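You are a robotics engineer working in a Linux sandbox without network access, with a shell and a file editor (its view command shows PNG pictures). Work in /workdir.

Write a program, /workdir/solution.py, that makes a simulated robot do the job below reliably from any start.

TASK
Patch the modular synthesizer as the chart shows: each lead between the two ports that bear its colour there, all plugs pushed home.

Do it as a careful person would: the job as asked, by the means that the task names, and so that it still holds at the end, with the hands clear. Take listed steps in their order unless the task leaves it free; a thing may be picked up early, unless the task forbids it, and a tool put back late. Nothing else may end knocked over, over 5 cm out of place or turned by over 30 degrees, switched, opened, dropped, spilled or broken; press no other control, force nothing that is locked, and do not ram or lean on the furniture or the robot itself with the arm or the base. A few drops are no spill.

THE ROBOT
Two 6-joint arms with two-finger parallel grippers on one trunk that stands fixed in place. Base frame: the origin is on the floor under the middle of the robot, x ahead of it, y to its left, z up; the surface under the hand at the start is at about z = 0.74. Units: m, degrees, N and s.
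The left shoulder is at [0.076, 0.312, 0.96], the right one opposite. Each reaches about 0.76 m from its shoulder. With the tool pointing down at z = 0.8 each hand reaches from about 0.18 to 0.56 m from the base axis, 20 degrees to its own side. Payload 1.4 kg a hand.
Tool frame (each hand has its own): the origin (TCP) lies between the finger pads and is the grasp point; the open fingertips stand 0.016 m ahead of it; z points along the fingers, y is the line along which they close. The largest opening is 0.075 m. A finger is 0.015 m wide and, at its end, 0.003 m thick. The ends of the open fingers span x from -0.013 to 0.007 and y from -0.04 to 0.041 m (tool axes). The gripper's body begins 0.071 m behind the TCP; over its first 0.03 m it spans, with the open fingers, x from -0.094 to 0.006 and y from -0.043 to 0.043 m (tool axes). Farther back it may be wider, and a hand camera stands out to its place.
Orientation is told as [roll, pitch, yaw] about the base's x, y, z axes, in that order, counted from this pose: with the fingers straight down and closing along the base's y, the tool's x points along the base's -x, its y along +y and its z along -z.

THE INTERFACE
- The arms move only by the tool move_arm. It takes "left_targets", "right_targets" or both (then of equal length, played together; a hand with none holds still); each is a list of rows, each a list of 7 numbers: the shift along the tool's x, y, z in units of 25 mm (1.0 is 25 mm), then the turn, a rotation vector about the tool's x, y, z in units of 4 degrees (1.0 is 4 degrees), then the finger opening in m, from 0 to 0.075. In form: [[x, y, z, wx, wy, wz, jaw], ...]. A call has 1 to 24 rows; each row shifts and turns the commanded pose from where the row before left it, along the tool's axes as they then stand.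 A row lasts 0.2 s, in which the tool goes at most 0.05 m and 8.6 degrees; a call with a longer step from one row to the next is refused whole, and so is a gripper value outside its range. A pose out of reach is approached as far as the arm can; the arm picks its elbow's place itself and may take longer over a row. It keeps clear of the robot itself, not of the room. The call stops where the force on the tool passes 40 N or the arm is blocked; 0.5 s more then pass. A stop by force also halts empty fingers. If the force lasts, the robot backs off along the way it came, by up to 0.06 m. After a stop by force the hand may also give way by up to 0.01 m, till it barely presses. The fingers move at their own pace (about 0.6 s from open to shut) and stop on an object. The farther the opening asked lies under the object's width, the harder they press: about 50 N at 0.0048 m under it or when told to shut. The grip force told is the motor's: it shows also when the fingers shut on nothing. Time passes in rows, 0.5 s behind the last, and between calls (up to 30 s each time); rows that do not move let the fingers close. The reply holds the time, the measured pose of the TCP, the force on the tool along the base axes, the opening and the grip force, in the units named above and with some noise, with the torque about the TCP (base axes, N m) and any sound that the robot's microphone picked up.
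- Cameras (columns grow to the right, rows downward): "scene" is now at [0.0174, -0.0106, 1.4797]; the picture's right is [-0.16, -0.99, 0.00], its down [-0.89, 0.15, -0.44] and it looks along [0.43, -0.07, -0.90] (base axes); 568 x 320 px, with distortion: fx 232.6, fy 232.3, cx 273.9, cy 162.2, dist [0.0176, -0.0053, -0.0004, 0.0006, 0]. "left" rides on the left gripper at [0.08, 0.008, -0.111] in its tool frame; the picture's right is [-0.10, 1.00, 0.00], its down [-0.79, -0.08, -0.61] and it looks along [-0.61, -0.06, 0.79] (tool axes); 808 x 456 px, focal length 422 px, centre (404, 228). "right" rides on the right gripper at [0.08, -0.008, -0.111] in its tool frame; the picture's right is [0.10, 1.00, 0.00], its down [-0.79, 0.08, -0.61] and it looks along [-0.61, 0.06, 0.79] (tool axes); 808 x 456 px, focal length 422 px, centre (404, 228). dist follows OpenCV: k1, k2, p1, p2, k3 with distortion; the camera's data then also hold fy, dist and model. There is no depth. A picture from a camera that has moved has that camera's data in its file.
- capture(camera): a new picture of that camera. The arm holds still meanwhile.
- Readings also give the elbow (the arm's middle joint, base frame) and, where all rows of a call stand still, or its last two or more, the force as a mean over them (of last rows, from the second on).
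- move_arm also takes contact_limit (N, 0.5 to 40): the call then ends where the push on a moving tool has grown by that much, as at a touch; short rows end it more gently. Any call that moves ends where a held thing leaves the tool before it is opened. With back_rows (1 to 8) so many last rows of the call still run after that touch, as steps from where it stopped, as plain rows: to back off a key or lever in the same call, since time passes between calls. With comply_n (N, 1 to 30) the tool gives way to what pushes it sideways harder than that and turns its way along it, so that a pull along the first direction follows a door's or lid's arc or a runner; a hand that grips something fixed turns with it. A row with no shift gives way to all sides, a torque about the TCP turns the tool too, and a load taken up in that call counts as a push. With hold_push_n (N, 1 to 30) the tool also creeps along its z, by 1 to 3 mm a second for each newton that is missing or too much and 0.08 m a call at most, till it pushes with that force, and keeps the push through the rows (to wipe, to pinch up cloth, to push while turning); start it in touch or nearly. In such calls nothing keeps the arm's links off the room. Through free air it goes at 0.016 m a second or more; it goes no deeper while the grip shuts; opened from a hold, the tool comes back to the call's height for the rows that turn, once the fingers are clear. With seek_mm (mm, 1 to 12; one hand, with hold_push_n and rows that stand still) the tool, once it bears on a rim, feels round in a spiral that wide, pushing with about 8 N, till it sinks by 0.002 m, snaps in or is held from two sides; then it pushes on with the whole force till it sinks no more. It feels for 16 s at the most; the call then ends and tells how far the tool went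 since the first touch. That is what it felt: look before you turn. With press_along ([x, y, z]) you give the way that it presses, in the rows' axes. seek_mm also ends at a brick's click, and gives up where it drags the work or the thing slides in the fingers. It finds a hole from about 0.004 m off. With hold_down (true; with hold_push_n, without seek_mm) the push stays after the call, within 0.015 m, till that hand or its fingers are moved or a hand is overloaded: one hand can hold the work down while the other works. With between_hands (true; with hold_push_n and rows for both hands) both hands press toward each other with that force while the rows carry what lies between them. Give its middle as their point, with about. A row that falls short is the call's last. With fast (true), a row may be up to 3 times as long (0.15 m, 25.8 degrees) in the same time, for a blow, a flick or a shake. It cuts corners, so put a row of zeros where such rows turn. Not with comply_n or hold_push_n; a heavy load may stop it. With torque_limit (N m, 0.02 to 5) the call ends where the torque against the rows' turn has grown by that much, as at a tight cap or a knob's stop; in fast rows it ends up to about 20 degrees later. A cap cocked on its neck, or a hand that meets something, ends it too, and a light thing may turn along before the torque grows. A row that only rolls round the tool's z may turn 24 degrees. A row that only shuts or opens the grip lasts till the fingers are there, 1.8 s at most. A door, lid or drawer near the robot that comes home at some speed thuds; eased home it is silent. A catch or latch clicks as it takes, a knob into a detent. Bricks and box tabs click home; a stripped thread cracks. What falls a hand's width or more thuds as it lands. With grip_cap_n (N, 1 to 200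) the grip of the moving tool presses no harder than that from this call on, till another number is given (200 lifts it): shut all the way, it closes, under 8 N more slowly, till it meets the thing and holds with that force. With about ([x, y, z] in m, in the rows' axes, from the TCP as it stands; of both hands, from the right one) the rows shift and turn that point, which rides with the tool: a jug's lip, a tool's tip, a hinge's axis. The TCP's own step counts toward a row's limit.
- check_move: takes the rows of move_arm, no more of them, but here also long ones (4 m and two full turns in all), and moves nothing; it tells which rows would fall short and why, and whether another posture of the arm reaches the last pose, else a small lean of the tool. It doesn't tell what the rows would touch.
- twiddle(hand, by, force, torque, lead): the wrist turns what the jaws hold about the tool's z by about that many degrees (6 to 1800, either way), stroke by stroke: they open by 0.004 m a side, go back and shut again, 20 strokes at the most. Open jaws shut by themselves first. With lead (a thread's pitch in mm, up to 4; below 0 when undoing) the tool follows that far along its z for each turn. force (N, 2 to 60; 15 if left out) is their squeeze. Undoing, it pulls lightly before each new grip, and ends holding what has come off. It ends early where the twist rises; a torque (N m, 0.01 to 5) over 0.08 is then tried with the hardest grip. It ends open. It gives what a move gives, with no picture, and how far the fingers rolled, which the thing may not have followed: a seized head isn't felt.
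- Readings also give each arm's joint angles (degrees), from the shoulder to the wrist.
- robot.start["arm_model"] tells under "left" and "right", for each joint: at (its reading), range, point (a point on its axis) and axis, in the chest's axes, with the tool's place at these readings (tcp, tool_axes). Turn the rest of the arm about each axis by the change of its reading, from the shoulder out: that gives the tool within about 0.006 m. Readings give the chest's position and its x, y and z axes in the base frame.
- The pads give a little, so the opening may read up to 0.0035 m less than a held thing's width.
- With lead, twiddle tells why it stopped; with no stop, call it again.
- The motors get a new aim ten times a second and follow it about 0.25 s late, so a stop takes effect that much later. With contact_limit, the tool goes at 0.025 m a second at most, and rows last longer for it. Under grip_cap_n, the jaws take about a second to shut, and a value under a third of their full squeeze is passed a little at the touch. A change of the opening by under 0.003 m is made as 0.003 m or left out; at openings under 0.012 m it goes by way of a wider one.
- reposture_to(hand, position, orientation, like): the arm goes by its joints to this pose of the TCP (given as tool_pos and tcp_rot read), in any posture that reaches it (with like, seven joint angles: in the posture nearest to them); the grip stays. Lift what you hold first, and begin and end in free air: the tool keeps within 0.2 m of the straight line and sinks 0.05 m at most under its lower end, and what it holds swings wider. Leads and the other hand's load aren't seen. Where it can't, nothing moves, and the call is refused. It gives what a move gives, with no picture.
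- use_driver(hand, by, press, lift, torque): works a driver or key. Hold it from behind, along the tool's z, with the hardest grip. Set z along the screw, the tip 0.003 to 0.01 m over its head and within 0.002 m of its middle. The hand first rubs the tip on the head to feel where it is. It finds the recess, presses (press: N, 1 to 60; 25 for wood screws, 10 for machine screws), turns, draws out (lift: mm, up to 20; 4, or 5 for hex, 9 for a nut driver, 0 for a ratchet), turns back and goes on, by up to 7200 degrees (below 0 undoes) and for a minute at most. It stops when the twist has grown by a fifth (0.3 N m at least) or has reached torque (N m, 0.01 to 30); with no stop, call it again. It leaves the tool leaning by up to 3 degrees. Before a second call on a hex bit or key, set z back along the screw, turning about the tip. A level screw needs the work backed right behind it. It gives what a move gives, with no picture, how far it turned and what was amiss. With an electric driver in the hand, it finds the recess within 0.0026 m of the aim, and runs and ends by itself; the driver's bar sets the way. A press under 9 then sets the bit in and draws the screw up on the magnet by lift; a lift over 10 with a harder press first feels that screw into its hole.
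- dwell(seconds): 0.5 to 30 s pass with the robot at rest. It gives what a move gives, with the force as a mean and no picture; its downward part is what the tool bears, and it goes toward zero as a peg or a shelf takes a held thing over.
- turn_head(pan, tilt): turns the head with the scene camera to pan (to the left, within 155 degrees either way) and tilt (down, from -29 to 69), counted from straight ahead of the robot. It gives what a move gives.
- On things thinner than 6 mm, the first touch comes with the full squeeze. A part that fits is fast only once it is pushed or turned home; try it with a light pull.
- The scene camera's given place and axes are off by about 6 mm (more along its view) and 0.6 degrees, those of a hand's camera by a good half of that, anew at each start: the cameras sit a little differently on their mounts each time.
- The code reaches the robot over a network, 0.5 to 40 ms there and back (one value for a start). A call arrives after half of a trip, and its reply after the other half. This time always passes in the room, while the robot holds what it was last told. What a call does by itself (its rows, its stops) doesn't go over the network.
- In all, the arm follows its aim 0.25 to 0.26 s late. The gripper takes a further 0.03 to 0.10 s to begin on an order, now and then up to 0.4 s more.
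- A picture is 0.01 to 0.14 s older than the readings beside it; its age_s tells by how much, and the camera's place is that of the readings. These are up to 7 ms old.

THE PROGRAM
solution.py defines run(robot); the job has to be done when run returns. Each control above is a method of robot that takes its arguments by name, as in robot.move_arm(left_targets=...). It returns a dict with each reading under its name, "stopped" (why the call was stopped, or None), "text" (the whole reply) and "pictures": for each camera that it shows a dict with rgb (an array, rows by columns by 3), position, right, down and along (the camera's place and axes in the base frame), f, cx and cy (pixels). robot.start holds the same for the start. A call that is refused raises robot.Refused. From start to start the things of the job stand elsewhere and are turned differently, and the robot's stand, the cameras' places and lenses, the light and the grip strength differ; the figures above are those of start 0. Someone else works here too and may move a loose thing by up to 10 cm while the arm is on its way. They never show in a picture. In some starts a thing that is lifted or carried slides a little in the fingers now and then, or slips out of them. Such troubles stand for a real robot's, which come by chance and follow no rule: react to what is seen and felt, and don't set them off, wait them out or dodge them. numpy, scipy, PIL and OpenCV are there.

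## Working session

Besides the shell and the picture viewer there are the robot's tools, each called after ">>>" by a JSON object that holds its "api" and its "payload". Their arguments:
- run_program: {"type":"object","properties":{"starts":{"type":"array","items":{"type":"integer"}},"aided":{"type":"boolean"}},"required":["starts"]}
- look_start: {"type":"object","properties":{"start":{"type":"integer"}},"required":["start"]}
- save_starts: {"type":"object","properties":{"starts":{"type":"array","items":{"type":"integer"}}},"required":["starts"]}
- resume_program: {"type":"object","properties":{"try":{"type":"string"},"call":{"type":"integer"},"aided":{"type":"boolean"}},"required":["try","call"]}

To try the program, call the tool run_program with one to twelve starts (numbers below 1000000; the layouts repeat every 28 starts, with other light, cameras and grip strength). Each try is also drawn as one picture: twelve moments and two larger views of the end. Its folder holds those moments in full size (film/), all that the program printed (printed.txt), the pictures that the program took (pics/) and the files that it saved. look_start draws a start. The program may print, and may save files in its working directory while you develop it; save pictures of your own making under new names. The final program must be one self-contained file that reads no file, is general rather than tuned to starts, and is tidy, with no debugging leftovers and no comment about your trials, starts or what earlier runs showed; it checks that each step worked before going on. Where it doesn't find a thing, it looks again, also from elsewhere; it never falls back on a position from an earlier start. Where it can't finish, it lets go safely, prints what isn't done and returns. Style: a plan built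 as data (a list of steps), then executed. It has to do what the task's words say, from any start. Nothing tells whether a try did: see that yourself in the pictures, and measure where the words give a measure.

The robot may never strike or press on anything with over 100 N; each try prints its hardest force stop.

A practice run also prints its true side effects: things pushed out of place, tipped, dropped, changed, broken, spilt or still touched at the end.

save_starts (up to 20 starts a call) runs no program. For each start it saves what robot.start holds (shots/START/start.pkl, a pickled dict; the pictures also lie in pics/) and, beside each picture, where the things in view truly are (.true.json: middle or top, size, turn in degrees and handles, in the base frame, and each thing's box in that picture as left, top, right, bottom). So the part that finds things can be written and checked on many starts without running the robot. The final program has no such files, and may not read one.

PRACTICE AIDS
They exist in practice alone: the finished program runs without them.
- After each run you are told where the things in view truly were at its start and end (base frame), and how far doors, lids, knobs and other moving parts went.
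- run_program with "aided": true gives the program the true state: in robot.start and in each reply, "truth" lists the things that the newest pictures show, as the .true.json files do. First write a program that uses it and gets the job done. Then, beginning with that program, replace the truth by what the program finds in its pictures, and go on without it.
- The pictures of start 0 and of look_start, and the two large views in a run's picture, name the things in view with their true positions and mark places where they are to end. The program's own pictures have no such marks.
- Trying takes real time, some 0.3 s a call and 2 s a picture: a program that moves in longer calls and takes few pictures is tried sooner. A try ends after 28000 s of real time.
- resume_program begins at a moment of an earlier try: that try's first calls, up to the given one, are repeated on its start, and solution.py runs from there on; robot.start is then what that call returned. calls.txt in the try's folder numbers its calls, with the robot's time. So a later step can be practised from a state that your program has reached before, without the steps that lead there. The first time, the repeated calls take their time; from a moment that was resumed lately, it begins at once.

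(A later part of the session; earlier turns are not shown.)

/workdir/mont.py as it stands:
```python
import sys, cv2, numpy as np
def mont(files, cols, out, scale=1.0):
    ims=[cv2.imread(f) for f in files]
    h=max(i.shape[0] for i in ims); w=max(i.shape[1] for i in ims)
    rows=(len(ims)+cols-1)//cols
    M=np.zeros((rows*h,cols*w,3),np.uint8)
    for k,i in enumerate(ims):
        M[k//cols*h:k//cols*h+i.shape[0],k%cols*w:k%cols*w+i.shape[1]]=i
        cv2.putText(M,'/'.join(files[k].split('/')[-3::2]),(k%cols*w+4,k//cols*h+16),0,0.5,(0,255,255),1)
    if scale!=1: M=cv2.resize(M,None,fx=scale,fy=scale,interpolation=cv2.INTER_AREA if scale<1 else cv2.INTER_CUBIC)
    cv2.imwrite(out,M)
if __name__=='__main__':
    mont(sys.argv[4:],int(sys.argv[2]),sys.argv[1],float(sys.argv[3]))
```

View /workdir/view/a.png

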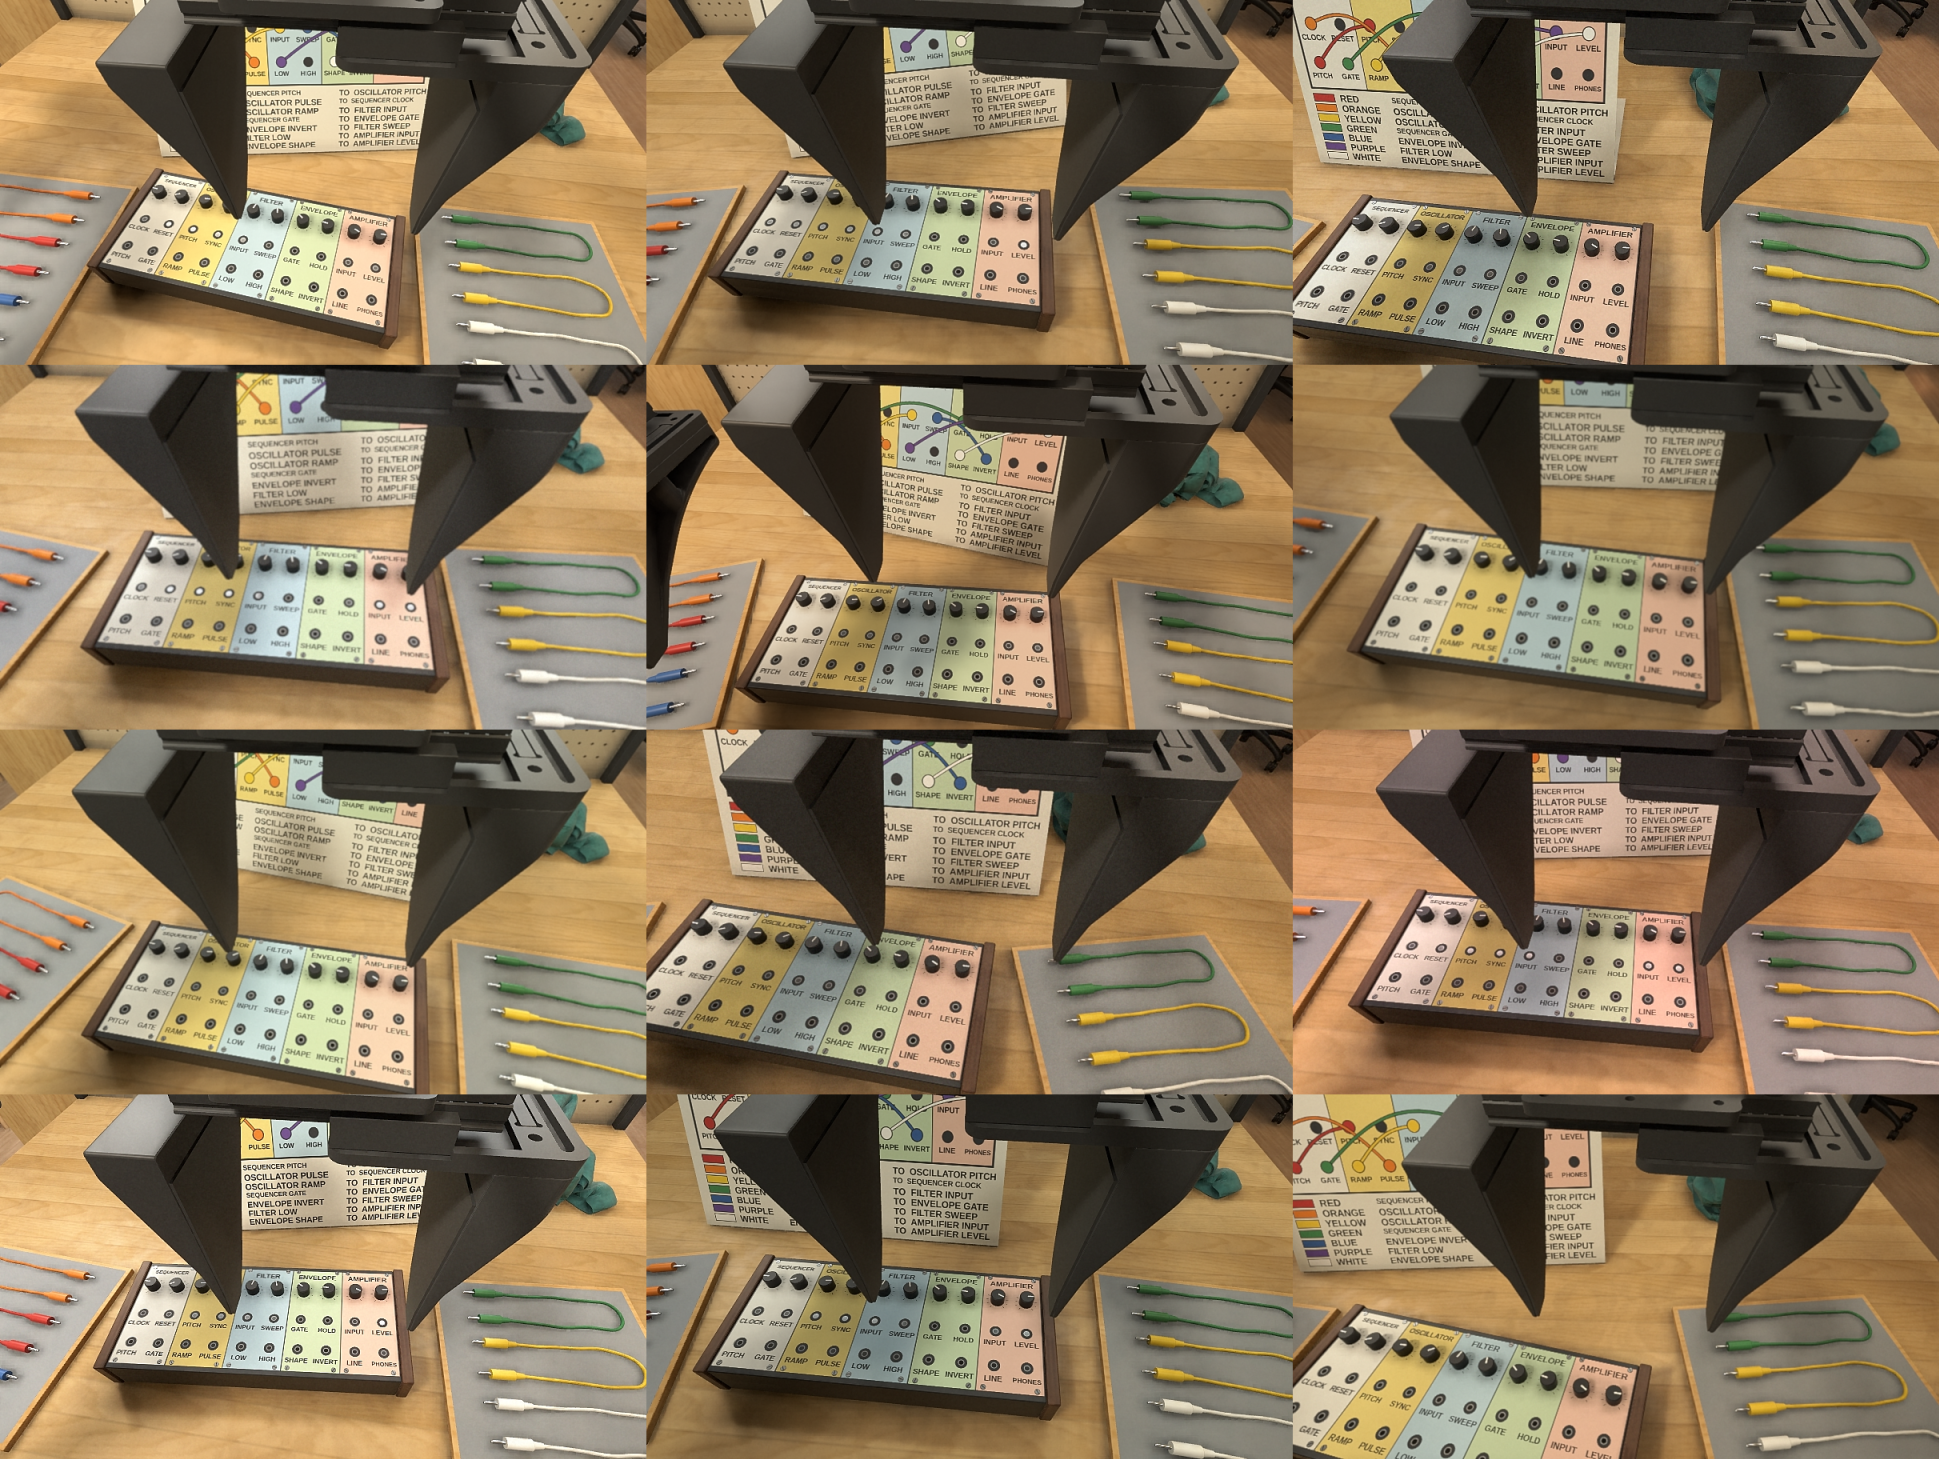

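```bash
cd /workdir; python3 -c "
import json,glob,pickle,numpy as np
for s in range(28):
    t=json.load(open(f'shots/{s}/pics/000_scene.true.json'))['things']
    d=pickle.load(open(f'shots/{s}/start.pkl','rb'))
    if s==0: print(set(x['name'] for x in t))
    names=set(x['name'] for x in t)
    o=[]
    for c in ['orange','blue','green','yellow']:
        ps=[x['centre'] for x in t if x['name']==c+' plug']
        o.append(c[0]+str(ps))
    print(s,len(names),' '.join(o), d['left_tool_pos'], d['right_tool_pos'], d['head pan, tilt'], d['chest position'][2])
allnames=set()
for f in glob.glob('shots/*/pics/*.true.json'):
    allnames|=set(x['name'] for x in json.load(open(f))['things'])
print(allnames)
"
python3 mont.py view/a.png 4 1 shots/{12,13,14,15,16,17,18,19,20,21,22,23,24,25,26,27}/pics/000_scene.png
```

```text
{'blue patch lead', 'orange patch lead', 'yellow plug', 'blue plug', 'orange plug', 'yellow patch lead', 'green patch lead', 'purple patch lead', 'green plug', 'red patch lead', 'red plug'}
0 11 o[[0.378, 0.256, 0.754], [0.416, 0.256, 0.754]] b[[0.234, 0.256, 0.754], [0.272, 0.256, 0.754]] g[[0.41, -0.255, 0.754], [0.448, -0.255, 0.754]] y[[0.34, -0.256, 0.754], [0.378, -0.256, 0.754]] [0.2437, 0.4761, 1.0229] [0.2605, -0.0812, 1.0215] [-9.5, 64.1] 0.9599
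1 11 o[[0.415, 0.229, 0.754], [0.453, 0.234, 0.754]] b[[0.273, 0.209, 0.754], [0.31, 0.214, 0.754]] g[[0.444, -0.343, 0.754], [0.482, -0.344, 0.754]] y[[0.374, -0.343, 0.754], [0.412, -0.343, 0.754]] [0.3161, 0.1105, 0.9771] [0.2917, -0.1601, 0.9777] [-9.9, 64.2] 0.9599
2 11 o[[0.416, 0.243, 0.754], [0.453, 0.235, 0.754]] b[[0.275, 0.273, 0.754], [0.312, 0.265, 0.754]] g[[0.451, -0.362, 0.754], [0.489, -0.367, 0.754]] y[[0.382, -0.354, 0.754], [0.42, -0.358, 0.754]] [0.264, 0.0752, 0.9773] [0.3402, -0.1994, 0.9776] [-3.7, 60.8] 0.96
3 11 o[[0.428, 0.243, 0.754], [0.466, 0.236, 0.754]] b[[0.287, 0.269, 0.754], [0.324, 0.262, 0.754]] g[[0.452, -0.31, 0.754], [0.49, -0.31, 0.754]] y[[0.382, -0.311, 0.754], [0.42, -0.31, 0.754]] [0.3152, 0.1107, 0.9775] [0.3148, -0.1103, 0.9779] [-8.9, 62.0] 0.96
4 11 o[[0.42, 0.247, 0.754], [0.456, 0.259, 0.754]] b[[0.284, 0.2, 0.754], [0.32, 0.212, 0.754]] g[[0.444, -0.359, 0.754], [0.482, -0.362, 0.754]] y[[0.375, -0.353, 0.754], [0.413, -0.356, 0.754]] [0.2663, 0.0653, 0.9772] [0.2993, -0.1452, 1.0195] [-3.9, 64.9] 0.96
5 11 o[[0.421, 0.254, 0.754], [0.459, 0.251, 0.754]] b[[0.278, 0.265, 0.754], [0.315, 0.263, 0.754]] g[[0.444, -0.313, 0.754], [0.482, -0.311, 0.754]] y[[0.374, -0.318, 0.754], [0.412, -0.315, 0.754]] [0.2651, 0.4593, 0.9962] [0.3135, -0.1152, 0.9779] [3.2, 63.8] 0.96
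6 11 o[[0.422, 0.231, 0.754], [0.459, 0.221, 0.754]] b[[0.283, 0.269, 0.754], [0.32, 0.259, 0.754]] g[[0.433, -0.333, 0.754], [0.471, -0.335, 0.754]] y[[0.363, -0.328, 0.754], [0.401, -0.331, 0.754]] [0.3007, 0.1452, 0.9774] [0.3065, -0.1319, 1.0074] [-11.4, 64.5] 0.96
7 11 o[[0.419, 0.24, 0.754], [0.456, 0.248, 0.754]] b[[0.277, 0.212, 0.754], [0.315, 0.22, 0.754]] g[[0.43, -0.321, 0.754], [0.467, -0.313, 0.754]] y[[0.362, -0.336, 0.754], [0.399, -0.328, 0.754]] [0.2623, 0.0747, 0.9775] [0.3391, -0.2021, 0.9776] [-12.4, 64.4] 0.9602
8 11 o[[0.418, 0.253, 0.754], [0.456, 0.254, 0.754]] b[[0.274, 0.246, 0.754], [0.312, 0.248, 0.754]] g[[0.438, -0.318, 0.754], [0.476, -0.316, 0.754]] y[[0.368, -0.32, 0.754], [0.406, -0.319, 0.754]] [0.2596, 0.0835, 1.0075] [0.3076, -0.1286, 0.9775] [-2.4, 65.3] 0.9599
9 11 o[[0.418, 0.234, 0.754], [0.456, 0.23, 0.754]] b[[0.275, 0.246, 0.754], [0.312, 0.242, 0.754]] g[[0.459, -0.315, 0.754], [0.497, -0.313, 0.754]] y[[0.389, -0.319, 0.754], [0.427, -0.317, 0.754]] [0.3083, 0.1276, 0.9776] [0.3056, -0.1347, 1.0091] [-8.3, 64.1] 0.96
10 11 o[[0.427, 0.251, 0.754], [0.464, 0.259, 0.754]] b[[0.286, 0.222, 0.754], [0.323, 0.23, 0.754]] g[[0.442, -0.34, 0.754], [0.48, -0.342, 0.754]] y[[0.372, -0.335, 0.754], [0.41, -0.337, 0.754]] [0.2627, 0.074, 0.9776] [0.3056, -0.1347, 0.9774] [-11.8, 61.1] 0.9601
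11 11 o[[0.426, 0.226, 0.754], [0.464, 0.222, 0.754]] b[[0.283, 0.241, 0.754], [0.321, 0.237, 0.754]] g[[0.447, -0.325, 0.754], [0.485, -0.321, 0.754]] y[[0.377, -0.333, 0.754], [0.415, -0.329, 0.754]] [0.2712, 0.4471, 1.022] [0.3382, -0.2017, 0.9776] [-8.6, 55.3] 0.9599
12 11 o[[0.427, 0.221, 0.754], [0.465, 0.22, 0.754]] b[[0.283, 0.226, 0.754], [0.321, 0.225, 0.754]] g[[0.432, -0.309, 0.754], [0.47, -0.307, 0.754]] y[[0.362, -0.314, 0.754], [0.4, -0.311, 0.754]] [0.2684, 0.4496, 1.0159] [0.3016, -0.1428, 0.9775] [-0.8, 65.6] 0.9601
13 11 o[[0.423, 0.223, 0.754], [0.461, 0.229, 0.754]] b[[0.281, 0.2, 0.754], [0.319, 0.206, 0.754]] g[[0.437, -0.337, 0.754], [0.474, -0.341, 0.754]] y[[0.367, -0.33, 0.754], [0.405, -0.334, 0.754]] [0.3175, 0.103, 0.9778] [0.3072, -0.1311, 0.9777] [-13.1, 64.4] 0.9601
14 11 o[[0.418, 0.256, 0.754], [0.453, 0.269, 0.754]] b[[0.282, 0.207, 0.754], [0.318, 0.22, 0.754]] g[[0.449, -0.316, 0.754], [0.487, -0.313, 0.754]] y[[0.379, -0.321, 0.754], [0.417, -0.319, 0.754]] [0.2649, 0.0708, 0.9774] [0.2979, -0.1515, 0.9775] [-9.0, 62.6] 0.9599
15 11 o[[0.368, 0.258, 0.754], [0.406, 0.258, 0.754]] b[[0.224, 0.258, 0.754], [0.262, 0.258, 0.754]] g[[0.4, -0.269, 0.754], [0.438, -0.272, 0.754]] y[[0.33, -0.265, 0.754], [0.368, -0.267, 0.754]] [0.2961, 0.1547, 0.9776] [0.3194, -0.1008, 0.9776] [-8.9, 67.5] 0.9599
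16 11 o[[0.424, 0.173, 0.754], [0.462, 0.17, 0.754]] b[[0.28, 0.183, 0.754], [0.318, 0.18, 0.754]] g[[0.433, -0.402, 0.754], [0.471, -0.405, 0.754]] y[[0.363, -0.396, 0.754], [0.401, -0.399, 0.754]] [0.2673, 0.0619, 0.9773] [0.2876, -0.1725, 1.0328] [-12.3, 63.3] 0.96
17 11 o[[0.368, 0.258, 0.754], [0.406, 0.258, 0.754]] b[[0.224, 0.258, 0.754], [0.262, 0.258, 0.754]] g[[0.392, -0.273, 0.754], [0.43, -0.276, 0.754]] y[[0.322, -0.268, 0.754], [0.36, -0.271, 0.754]] [0.2992, 0.1471, 0.9773] [0.2576, -0.0897, 1.0169] [-7.8, 65.2] 0.96
18 11 o[[0.416, 0.218, 0.754], [0.454, 0.215, 0.754]] b[[0.273, 0.23, 0.754], [0.311, 0.227, 0.754]] g[[0.456, -0.343, 0.754], [0.494, -0.344, 0.754]] y[[0.386, -0.341, 0.754], [0.424, -0.342, 0.754]] [0.3192, 0.0986, 0.9775] [0.2975, -0.1512, 0.9995] [-2.7, 64.7] 0.96
19 11 o[[0.429, 0.221, 0.754], [0.467, 0.227, 0.754]] b[[0.287, 0.197, 0.754], [0.325, 0.203, 0.754]] g[[0.441, -0.338, 0.754], [0.479, -0.341, 0.754]] y[[0.371, -0.332, 0.754], [0.409, -0.335, 0.754]] [0.3144, 0.113, 0.9776] [0.3002, -0.1463, 0.9776] [-9.1, 63.9] 0.96
20 11 o[[0.43, 0.23, 0.754], [0.468, 0.227, 0.754]] b[[0.286, 0.242, 0.754], [0.324, 0.239, 0.754]] g[[0.443, -0.338, 0.754], [0.481, -0.337, 0.754]] y[[0.373, -0.34, 0.754], [0.411, -0.339, 0.754]] [0.2614, 0.0772, 1.0251] [0.2973, -0.1526, 0.9773] [-12.4, 63.5] 0.9601
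21 11 o[[0.429, 0.148, 0.754], [0.467, 0.146, 0.754]] b[[0.285, 0.154, 0.754], [0.323, 0.152, 0.754]] g[[0.455, -0.369, 0.754], [0.493, -0.368, 0.754]] y[[0.385, -0.37, 0.754], [0.423, -0.37, 0.754]] [0.2922, 0.4137, 0.9775] [0.3181, -0.2334, 0.9774] [-20.7, 58.0] 0.9601
22 11 o[[0.43, 0.235, 0.754], [0.467, 0.24, 0.754]] b[[0.287, 0.215, 0.754], [0.325, 0.22, 0.754]] g[[0.46, -0.355, 0.754], [0.498, -0.355, 0.754]] y[[0.39, -0.355, 0.754], [0.428, -0.355, 0.754]] [0.2767, 0.4441, 0.9776] [0.3076, -0.1301, 1.0052] [-11.5, 63.9] 0.96
23 11 o[[0.416, 0.222, 0.754], [0.454, 0.22, 0.754]] b[[0.272, 0.232, 0.754], [0.31, 0.23, 0.754]] g[[0.45, -0.316, 0.754], [0.488, -0.315, 0.754]] y[[0.38, -0.317, 0.754], [0.418, -0.317, 0.754]] [0.3084, 0.1274, 0.9775] [0.2978, -0.1503, 0.9775] [-1.5, 61.7] 0.9599
24 11 o[[0.415, 0.25, 0.754], [0.451, 0.261, 0.754]] b[[0.277, 0.207, 0.754], [0.314, 0.219, 0.754]] g[[0.461, -0.321, 0.754], [0.499, -0.324, 0.754]] y[[0.391, -0.316, 0.754], [0.429, -0.319, 0.754]] [0.3161, 0.1073, 0.9776] [0.2543, -0.4704, 1.0145] [-4.9, 65.1] 0.9599
25 11 o[[0.418, 0.208, 0.754], [0.456, 0.208, 0.754]] b[[0.274, 0.208, 0.754], [0.312, 0.208, 0.754]] g[[0.437, -0.346, 0.754], [0.475, -0.349, 0.754]] y[[0.367, -0.342, 0.754], [0.405, -0.345, 0.754]] [0.2639, 0.0705, 0.9775] [0.3009, -0.1447, 0.9775] [-15.1, 64.5] 0.9599
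26 11 o[[0.418, 0.208, 0.754], [0.456, 0.208, 0.754]] b[[0.274, 0.208, 0.754], [0.312, 0.208, 0.754]] g[[0.453, -0.318, 0.754], [0.491, -0.316, 0.754]] y[[0.383, -0.322, 0.754], [0.421, -0.32, 0.754]] [0.3154, 0.1098, 0.9777] [0.3039, -0.1389, 1.0165] [-15.5, 63.0] 0.96
27 11 o[[0.427, 0.245, 0.754], [0.465, 0.247, 0.754]] b[[0.283, 0.24, 0.754], [0.321, 0.241, 0.754]] g[[0.446, -0.304, 0.754], [0.484, -0.305, 0.754]] y[[0.376, -0.301, 0.754], [0.414, -0.302, 0.754]] [0.2957, 0.1542, 0.9776] [0.3172, -0.1054, 0.9778] [-3.4, 63.8] 0.96
{'blue plug', 'yellow patch lead', 'purple patch lead', 'green plug', 'red patch lead', 'red plug', 'blue patch lead', 'orange patch lead', 'yellow plug', 'orange plug', 'green patch lead'}
```

View /workdir/view/a.png

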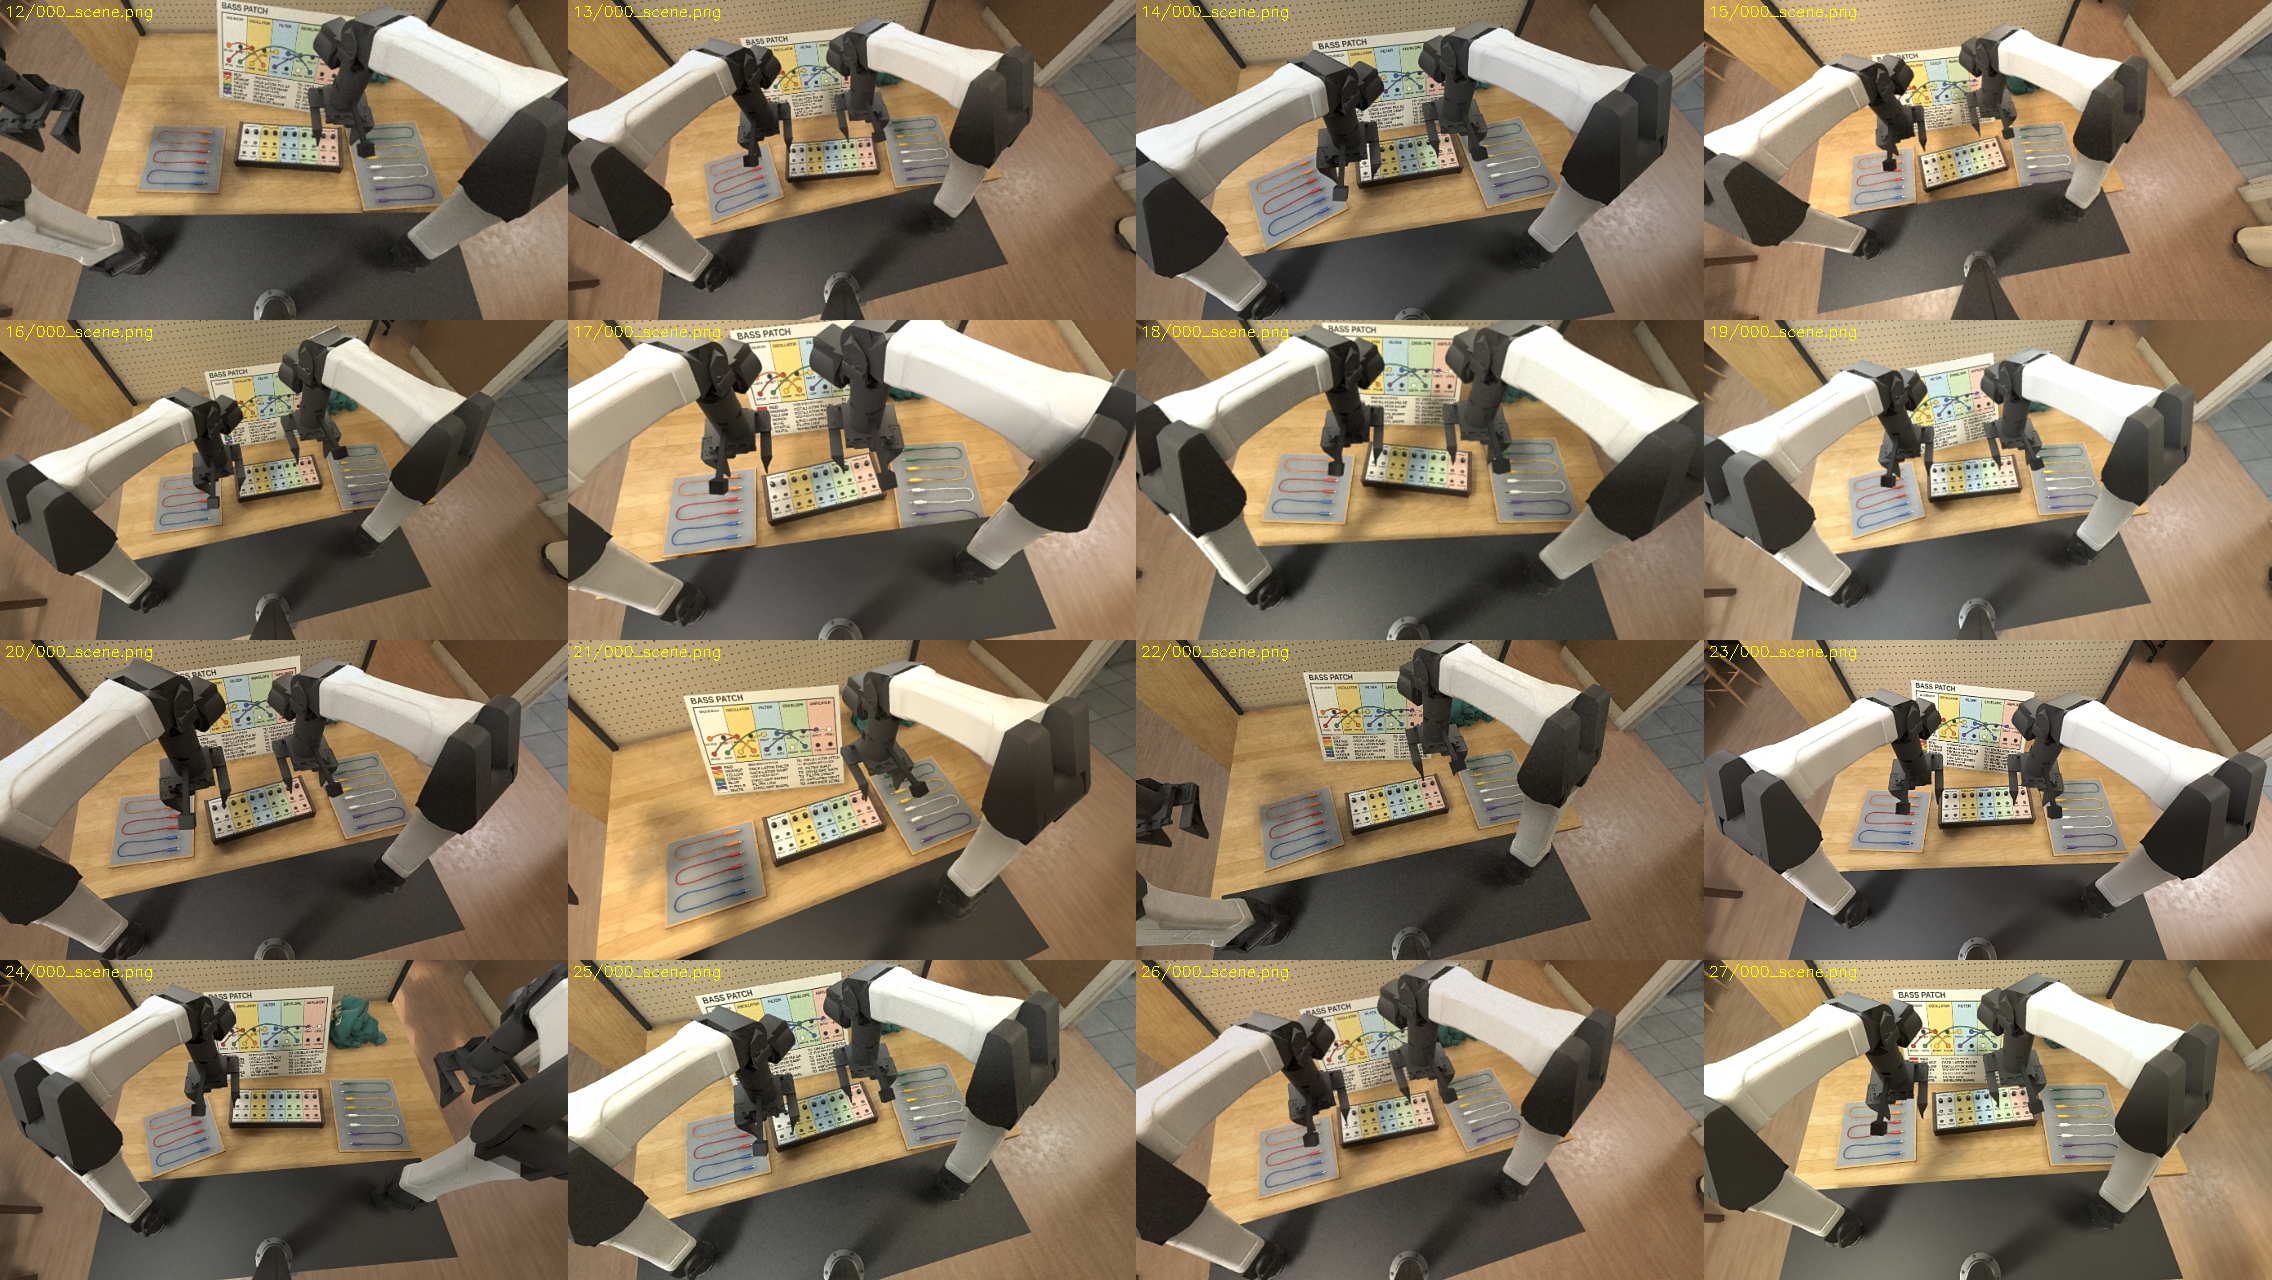

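```bash
cd /workdir; cat > base.py <<'E'
import time
import numpy as np
import cv2
from scipy.spatial.transform import Rotation as Rot

DOWN = np.diag([-1.0, 1.0, -1.0])

def rpy(r, p, y):
    return Rot.from_euler('xyz', [r, p, y], degrees=True).as_matrix() @ DOWN

def pose_of(reply, hand):
    return np.array(reply[hand + '_tool_pos']), rpy(*reply[hand + '_tcp_rot'])

def rows_between(p0, R0, p1, R1, jaw, step=0.03, turn=6.0):
    rv = Rot.from_matrix(R0.T @ R1).as_rotvec()
    n = int(max(1, np.ceil(np.linalg.norm(p1 - p0) / step), np.ceil(np.degrees(np.linalg.norm(rv)) / turn)))
    rows = []
    for k in range(n):
        Rk = R0 @ Rot.from_rotvec(rv * k / n).as_matrix()
        rows.append([*(Rk.T @ (p1 - p0) / n / 0.025), *(np.degrees(rv) / n / 4), jaw])
    return [[float(v) for v in r] for r in rows]

class Arms:
    def __init__(self, robot):
        self.robot = robot
        self.last = robot.start
        self.cmd = {h: pose_of(robot.start, h) for h in ('left', 'right')}
        self.jaw = {h: robot.start[h + '_gripper_width'] for h in ('left', 'right')}
    def go(self, hand, p, R, jaw=None, step=0.03, turn=6.0, **kw):
        if jaw is not None: self.jaw[hand] = jaw
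        p = np.array(p, float)
        rows = rows_between(*self.cmd[hand], p, R, min(self.jaw[hand], 0.075), step, turn)
        for k in range(0, len(rows), 24):
            t = time.time()
            self.last = self.robot.move_arm(**{hand + '_targets': rows[k:k + 24]}, **kw)
            q, Q = pose_of(self.last, hand)
            print('go', hand, np.round(p, 4), 'err mm', np.round((q - p) * 1000, 1), np.round(Rot.from_matrix(Q @ R.T).as_rotvec(degrees=True), 1), 'F', self.last[hand + '_ft_force'], 'stop', self.last['stopped'], 'w', self.last[hand + '_gripper_width'], 'sim t', self.last['time'], 'real %.1f' % (time.time() - t), list(self.last.get('pictures', {})))
        self.cmd[hand] = (p, R)
        return self.last
E
cat base.py > solution.py; cat >> solution.py <<'E'

def run(robot):
    A = Arms(robot)
    print(dir(robot))
    r = A.go('right', [0.30, -0.05, 0.95], rpy(0, 0, 0))
    print(r['text'])
    def cap(c):
        t = time.time(); r = robot.capture(camera=c); print('cap', c, time.time() - t, r['time']); return r
    print(cap('right')['text'])
    for p, o in [([0.36, -0.02, 0.90], (0, 20, 0)), ([0.40, 0.0, 0.90], (0, 35, 0)), ([0.36, -0.08, 0.88], (0, 10, 40)), ([0.38, -0.12, 0.86], (0, 0, 80)),
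                 ([0.38, -0.16, 0.84], (0, -25, 90)), ([0.34, -0.05, 0.88], (0, -20, 0)), ([0.42, -0.05, 1.0], (0, -20, 0)), ([0.42, -0.03, 1.02], (0, -5, 0))]:
        A.go('right', p, rpy(*o)); cap('right')
    A.go('right', [0.33, -0.10, 0.95], rpy(0, 0, 0))
    A.go('left', [0.33, 0.17, 0.98], rpy(0, -35, -90)); cap('left')
    A.go('right', [0.33, -0.10, 0.95], rpy(0, 0, 90)); cap('left'); cap('scene')
    A.go('right', [0.33, -0.10, 0.95], rpy(0, 0, 90), jaw=0.011); cap('left'); cap('right')
    A.go('right', [0.33, -0.10, 0.95], rpy(0, 0, 0), jaw=0.0); cap('left'); cap('right')
E
```

```text
(no output)
```

>>> {"api": "run_program", "payload": {"starts": [0]}}

```text
start 0: the program crashed; ended at 1 s after 2 calls; force stops 0; side effects: none; picture: runs/004_start0/film.png
truly, at the start (base frame, m): red patch lead middle [0.325, 0.353, 0.751]; red plug middle [0.306, 0.256, 0.754], turned 31.0 degrees; red plug middle [0.344, 0.256, 0.754], turned 89.0 degrees; orange patch lead middle [0.398, 0.353, 0.751]; orange plug middle [0.378, 0.256, 0.754], turned 38.0 degrees; orange plug middle [0.416, 0.256, 0.754], turned 161.0 degrees; yellow patch lead middle [0.36, -0.352, 0.751]; yellow plug middle [0.34, -0.256, 0.754], turned 92.0 degrees; yellow plug middle [0.378, -0.256, 0.754], turned 144.0 degrees; green patch lead middle [0.43, -0.352, 0.751]; green plug middle [0.41, -0.255, 0.754], turned 165.0 degrees; green plug middle [0.448, -0.255, 0.754], turned 21.0 degrees; blue patch lead middle [0.254, 0.353, 0.751]; blue plug middle [0.234, 0.256, 0.754], turned 37.0 degrees; blue plug middle [0.272, 0.256, 0.754], turned 50.0 degrees; purple patch lead middle [0.22, -0.353, 0.751]
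truly, at the end (base frame, m): red patch lead middle [0.325, 0.353, 0.751]; red plug middle [0.306, 0.256, 0.754], turned 31.0 degrees; red plug middle [0.344, 0.256, 0.754], turned 89.0 degrees; orange patch lead middle [0.398, 0.353, 0.751]; orange plug middle [0.378, 0.256, 0.754], turned 38.0 degrees; orange plug middle [0.416, 0.256, 0.754], turned 161.0 degrees; yellow patch lead middle [0.36, -0.352, 0.751]; yellow plug middle [0.34, -0.256, 0.754], turned 92.0 degrees; yellow plug middle [0.378, -0.256, 0.754], turned 144.0 degrees; green patch lead middle [0.43, -0.352, 0.751]; green plug middle [0.41, -0.255, 0.754], turned 165.0 degrees; green plug middle [0.448, -0.255, 0.754], turned 21.0 degrees; blue patch lead middle [0.254, 0.353, 0.751]; blue plug middle [0.234, 0.256, 0.754], turned 37.0 degrees; blue plug middle [0.272, 0.256, 0.754], turned 50.0 degrees; purple patch lead middle [0.22, -0.353, 0.751]
['Refused', '__class__', '__delattr__', '__dict__', '__dir__', '__doc__', '__eq__', '__firstlineno__', '__format__', '__ge__', '__getattr__', '__getattribute__', '__getstate__', '__gt__', '__hash__', '__init__', '__init_subclass__', '__le__', '__lt__', '__module__', '__ne__', '__new__', '__reduce__', '__reduce_ex__', '__repr__', '__setattr__', '__sizeof__', '__static_attributes__', '__str__', '__subclasshook__', '__weakref__', '_answer', '_n', 'start']
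go right [ 0.3  -0.05  0.95] err mm [-2.2 -1.2  0.9] [-0.1  0.2 -0.1] F [-2.9, -2.7, 0.0] stop None w 0.075 sim t 1.2 real 1.0 []
time: 1.2
left_tool_pos: [0.2437, 0.4763, 1.0228]
left_tcp_rot: [0.5, 0.1, 0.3]
left_ft_force: [0.0, 0.5, -0.8]
left_torque: [-0.01, 0.03, -0.04]
left_gripper_width: 0.075
left_gripper_force: 0.0
left_joint angles: [-37.5, 3.9, 0.0, 90.8, 85.1, 90.5, -37.2]
left_elbow: [0.09, 0.323, 1.223]
right_tool_pos: [0.2978, -0.0512, 0.9509]
right_tcp_rot: [-0.1, 0.2, -0.1]
right_ft_force: [-2.9, -2.7, 0.0]
right_torque: [0.0, 0.0, 0.02]
right_gripper_width: 0.075
right_gripper_force: 0.0
right_joint angles: [41.4, 23.4, 0.0, 82.9, 73.9, 89.9, 41.5]
right_elbow: [0.1539, -0.217, 1.2018]
right joints allow a turn about the tool's z of: [70.0, -170.0]
chest position: [0.0, 0.0001, 0.9599]
chest axes: [[1.0, 0.0, 0.0], [0.0, 1.0, 0.0], [0.0, 0.0, 1.0]]
head pan, tilt: [-9.5, 64.1]
Traceback (most recent call last):
  File "solution.py", line 48, in run
    print(cap('right')['text'])
          ~~~^^^^^^^^^
  File "solution.py", line 47, in cap
    t = time.time(); r = robot.capture(camera=c); print('cap', c, time.time() - t, r['time']); return r
                                                                                   ~^^^^^^^^
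KeyError: 'time'
```

```bash
cd /workdir; sed -i "s/print('cap', c, time.time() - t, r\['time'\])/print('cap', c, time.time() - t, list(r))/" solution.py
```

```text
(no output)
```

>>> {"api": "run_program", "payload": {"starts": [0]}}

```text
start 0: the program ran to its end; ended at 29 s after 30 calls; force stops 0; side effects: none; picture: runs/005_start0/film.png
truly, at the start (base frame, m): red patch lead middle [0.325, 0.353, 0.751]; red plug middle [0.306, 0.256, 0.754], turned 31.0 degrees; red plug middle [0.344, 0.256, 0.754], turned 89.0 degrees; orange patch lead middle [0.398, 0.353, 0.751]; orange plug middle [0.378, 0.256, 0.754], turned 38.0 degrees; orange plug middle [0.416, 0.256, 0.754], turned 161.0 degrees; yellow patch lead middle [0.36, -0.352, 0.751]; yellow plug middle [0.34, -0.256, 0.754], turned 92.0 degrees; yellow plug middle [0.378, -0.256, 0.754], turned 144.0 degrees; green patch lead middle [0.43, -0.352, 0.751]; green plug middle [0.41, -0.255, 0.754], turned 165.0 degrees; green plug middle [0.448, -0.255, 0.754], turned 21.0 degrees; blue patch lead middle [0.254, 0.353, 0.751]; blue plug middle [0.234, 0.256, 0.754], turned 37.0 degrees; blue plug middle [0.272, 0.256, 0.754], turned 50.0 degrees; purple patch lead middle [0.22, -0.353, 0.751]
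truly, at the end (base frame, m): red patch lead middle [0.325, 0.353, 0.751]; red plug middle [0.306, 0.256, 0.754], turned 31.0 degrees; red plug middle [0.344, 0.256, 0.754], turned 89.0 degrees; orange patch lead middle [0.398, 0.353, 0.751]; orange plug middle [0.378, 0.256, 0.754], turned 38.0 degrees; orange plug middle [0.416, 0.256, 0.754], turned 161.0 degrees; yellow patch lead middle [0.36, -0.352, 0.751]; yellow plug middle [0.34, -0.256, 0.754], turned 92.0 degrees; yellow plug middle [0.378, -0.256, 0.754], turned 144.0 degrees; green patch lead middle [0.43, -0.352, 0.751]; green plug middle [0.41, -0.255, 0.754], turned 165.0 degrees; green plug middle [0.448, -0.255, 0.754], turned 21.0 degrees; blue patch lead middle [0.254, 0.353, 0.751]; blue plug middle [0.234, 0.256, 0.754], turned 37.0 degrees; blue plug middle [0.272, 0.256, 0.754], turned 50.0 degrees; purple patch lead middle [0.22, -0.353, 0.751]
stop None w 0.075 sim t 3.1 real 0.6 []
cap right 0.8439269065856934 ['stopped', 'text', 'taken', 'pictures']
go right [ 0.36 -0.08  0.88] err mm [-48.5 -28.3  -1.5] [  0.  -20.4  -0.4] F [1.9, 1.4, -0.9] stop None w 0.075 sim t 5.2 real 2.1 []
cap right 2.0189523696899414 ['stopped', 'text', 'taken', 'pictures']
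go right [ 0.38 -0.12  0.86] err mm [-43.7 -29.5   7.7] [ -0.1 -20.6  -0.5] F [1.5, 2.2, 0.7] stop None w 0.075 sim t 7.2 real 1.7 []
cap right 1.2278351783752441 ['stopped', 'text', 'taken', 'pictures']
go right [ 0.38 -0.16  0.84] err mm [-36.8 -29.8   7.8] [ -0.1 -20.5  -0.5] F [2.8, 1.0, 0.5] stop None w 0.075 sim t 8.8 real 1.4 []
cap right 1.4952020645141602 ['stopped', 'text', 'taken', 'pictures']
go right [ 0.34 -0.05  0.88] err mm [-47.3 -28.3  -7.8] [  0.6 -20.7   0.2] F [-0.5, -2.5, -0.1] stop None w 0.075 sim t 12.6 real 2.9 []
cap right 2.7126903533935547 ['stopped', 'text', 'taken', 'pictures']
go right [ 0.42 -0.05  1.  ] err mm [-94.3 -29.7  12.6] [  0.5 -21.1  -0.5] F [-1.5, -2.0, -1.1] stop None w 0.075 sim t 14.1 real 1.0 []
cap right 0.8145320415496826 ['stopped', 'text', 'taken', 'pictures']
go right [ 0.42 -0.03  1.02] err mm [-101.   -30.6   11.7] [  0.4 -21.   -0.1] F [-2.1, -1.9, -2.2] stop None w 0.075 sim t 15.3 real 0.7 []
cap right 1.0390937328338623 ['stopped', 'text', 'taken', 'pictures']
go right [ 0.33 -0.1   0.95] err mm [-70.5 -29.9 -15.9] [  0.  -20.8  -0.3] F [1.0, 1.9, 0.3] stop None w 0.075 sim t 16.8 real 1.0 []
go left [0.33 0.17 0.98] err mm [-0.2  0.4 -1. ] [0.3 0.2 0.1] F [-2.8, 0.4, -0.6] stop None w 0.075 sim t 20.6 real 2.1 []
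cap left 1.5282211303710938 ['stopped', 'text', 'taken', 'pictures']
go right [ 0.33 -0.1   0.95] err mm [-70.6 -28.  -15.9] [  0.5 -20.4  -0.7] F [1.2, 0.4, 0.4] stop None w 0.075 sim t 24.1 real 2.3 []
cap left 1.0208520889282227 ['stopped', 'text', 'taken', 'pictures']
cap scene 0.6519312858581543 ['stopped', 'text', 'taken', 'pictures']
go right [ 0.33 -0.1   0.95] err mm [-71.5 -28.8 -16.7] [  0.5 -20.5  -0.2] F [0.3, 2.2, 0.5] stop None w 0.0112 sim t 25.3 real 0.8 []
cap left 0.8126311302185059 ['stopped', 'text', 'taken', 'pictures']
cap right 0.7078487873077393 ['stopped', 'text', 'taken', 'pictures']
go right [ 0.33 -0.1   0.95] err mm [-70.6 -29.9 -16.3] [ -0.3 -20.6   0.1] F [0.4, -0.3, 0.0] stop None w 0.0 sim t 28.9 real 3.7 []
cap left 0.9786441326141357 ['stopped', 'text', 'taken', 'pictures']
cap right 0.7629623413085938 ['stopped', 'text', 'taken', 'pictures']
```

```bash
cd /workdir; head -40 runs/005_start0/printed.txt | cut -c1-200 | grep -v "^left_\|^right_\|^chest"; ls runs/005_start0 runs/005_start0/*/ | tr '\n' ' '; head -8 runs/005_start0/calls.txt | cut -c1-200; python3 mont.py view/a.png 3 0.8 runs/005_start0/pics/*.png
```

```text
['Refused', '__class__', '__delattr__', '__dict__', '__dir__', '__doc__', '__eq__', '__firstlineno__', '__format__', '__ge__', '__getattr__', '__getattribute__', '__getstate__', '__gt__', '__hash__', 
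go right [ 0.3  -0.05  0.95] err mm [-1.5 -1.3  1.3] [ 0.   0.2 -0.1] F [-1.9, -1.8, 1.2] stop None w 0.075 sim t 1.2 real 1.1 []
time: 1.2
right joints allow a turn about the tool's z of: [70.0, -170.0]
head pan, tilt: [-9.5, 64.1]
cap right 1.496898889541626 ['stopped', 'text', 'taken', 'pictures']
taken
go right [ 0.36 -0.02  0.9 ] err mm [-18.   -8.9  14.4] [ 0.3 -6.3 -0.3] F [-5.0, -3.8, -0.1] stop None w 0.075 sim t 2.3 real 0.9 []
cap right 1.0286061763763428 ['stopped', 'text', 'taken', 'pictures']
go right [0.4 0.  0.9] err mm [-58.1 -28.8  14.3] [  0.2 -21.3  -0.3] F [-2.0, -1.1, 0.0] stop None w 0.075 sim t 3.1 real 0.6 []
cap right 0.8439269065856934 ['stopped', 'text', 'taken', 'pictures']
go right [ 0.36 -0.08  0.88] err mm [-48.5 -28.3  -1.5] [  0.  -20.4  -0.4] F [1.9, 1.4, -0.9] stop None w 0.075 sim t 5.2 real 2.1 []
cap right 2.0189523696899414 ['stopped', 'text', 'taken', 'pictures']
go right [ 0.38 -0.12  0.86] err mm [-43.7 -29.5   7.7] [ -0.1 -20.6  -0.5] F [1.5, 2.2, 0.7] stop None w 0.075 sim t 7.2 real 1.7 []
cap right 1.2278351783752441 ['stopped', 'text', 'taken', 'pictures']
go right [ 0.38 -0.16  0.84] err mm [-36.8 -29.8   7.8] [ -0.1 -20.5  -0.5] F [2.8, 1.0, 0.5] stop None w 0.075 sim t 8.8 real 1.4 []
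cap right 1.4952020645141602 ['stopped', 'text', 'taken', 'pictures']
go right [ 0.34 -0.05  0.88] err mm [-47.3 -28.3  -7.8] [  0.6 -20.7   0.2] F [-0.5, -2.5, -0.1] stop None w 0.075 sim t 12.6 real 2.9 []
cap right 2.7126903533935547 ['stopped', 'text', 'taken', 'pictures']
go right [ 0.42 -0.05  1.  ] err mm [-94.3 -29.7  12.6] [  0.5 -21.1  -0.5] F [-1.5, -2.0, -1.1] stop None w 0.075 sim t 14.1 real 1.0 []
cap right 0.8145320415496826 ['stopped', 'text', 'taken', 'pictures']
go right [ 0.42 -0.03  1.02] err mm [-101.   -30.6   11.7] [  0.4 -21.   -0.1] F [-2.1, -1.9, -2.2] stop None w 0.075 sim t 15.3 real 0.7 []
runs/005_start0: calls.txt film film.png pics printed.txt solution.py  runs/005_start0/film/: 00_0s.png 01_0s.png 02_5s.png 03_5s.png 04_13s.png 05_13s.png 06_21s.png 07_21s.png 08_24s.png 09_24s.png 10_29s.png 11_29s.png  runs/005_start0/pics/: 000_left.json 000_left.png 000_right.json 000_right.png 000_scene.json 000_scene.png 002_right.json 002_right.png 004_right.json 004_right.png 006_right.json 006_right.png 009_right.json 009_right.png 011_right.json 011_right.png 013_right.json 013_right.png 016_right.json 016_right.png 018_right.json 018_right.png 020_right.json 020_right.png 024_left.json 024_left.png 026_left.json 026_left.png 027_scene.json 027_scene.png 029_left.json 029_left.png 030_right.json 030_right.png 032_left.json 032_left.png 033_right.json 033_right.png 1 1.2 s move_arm
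2 1.2 s capture
3 2.3 s move_arm
4 2.4 s capture
5 3.1 s move_arm
6 3.1 s capture
7 5.2 s move_arm
8 5.3 s capture
```

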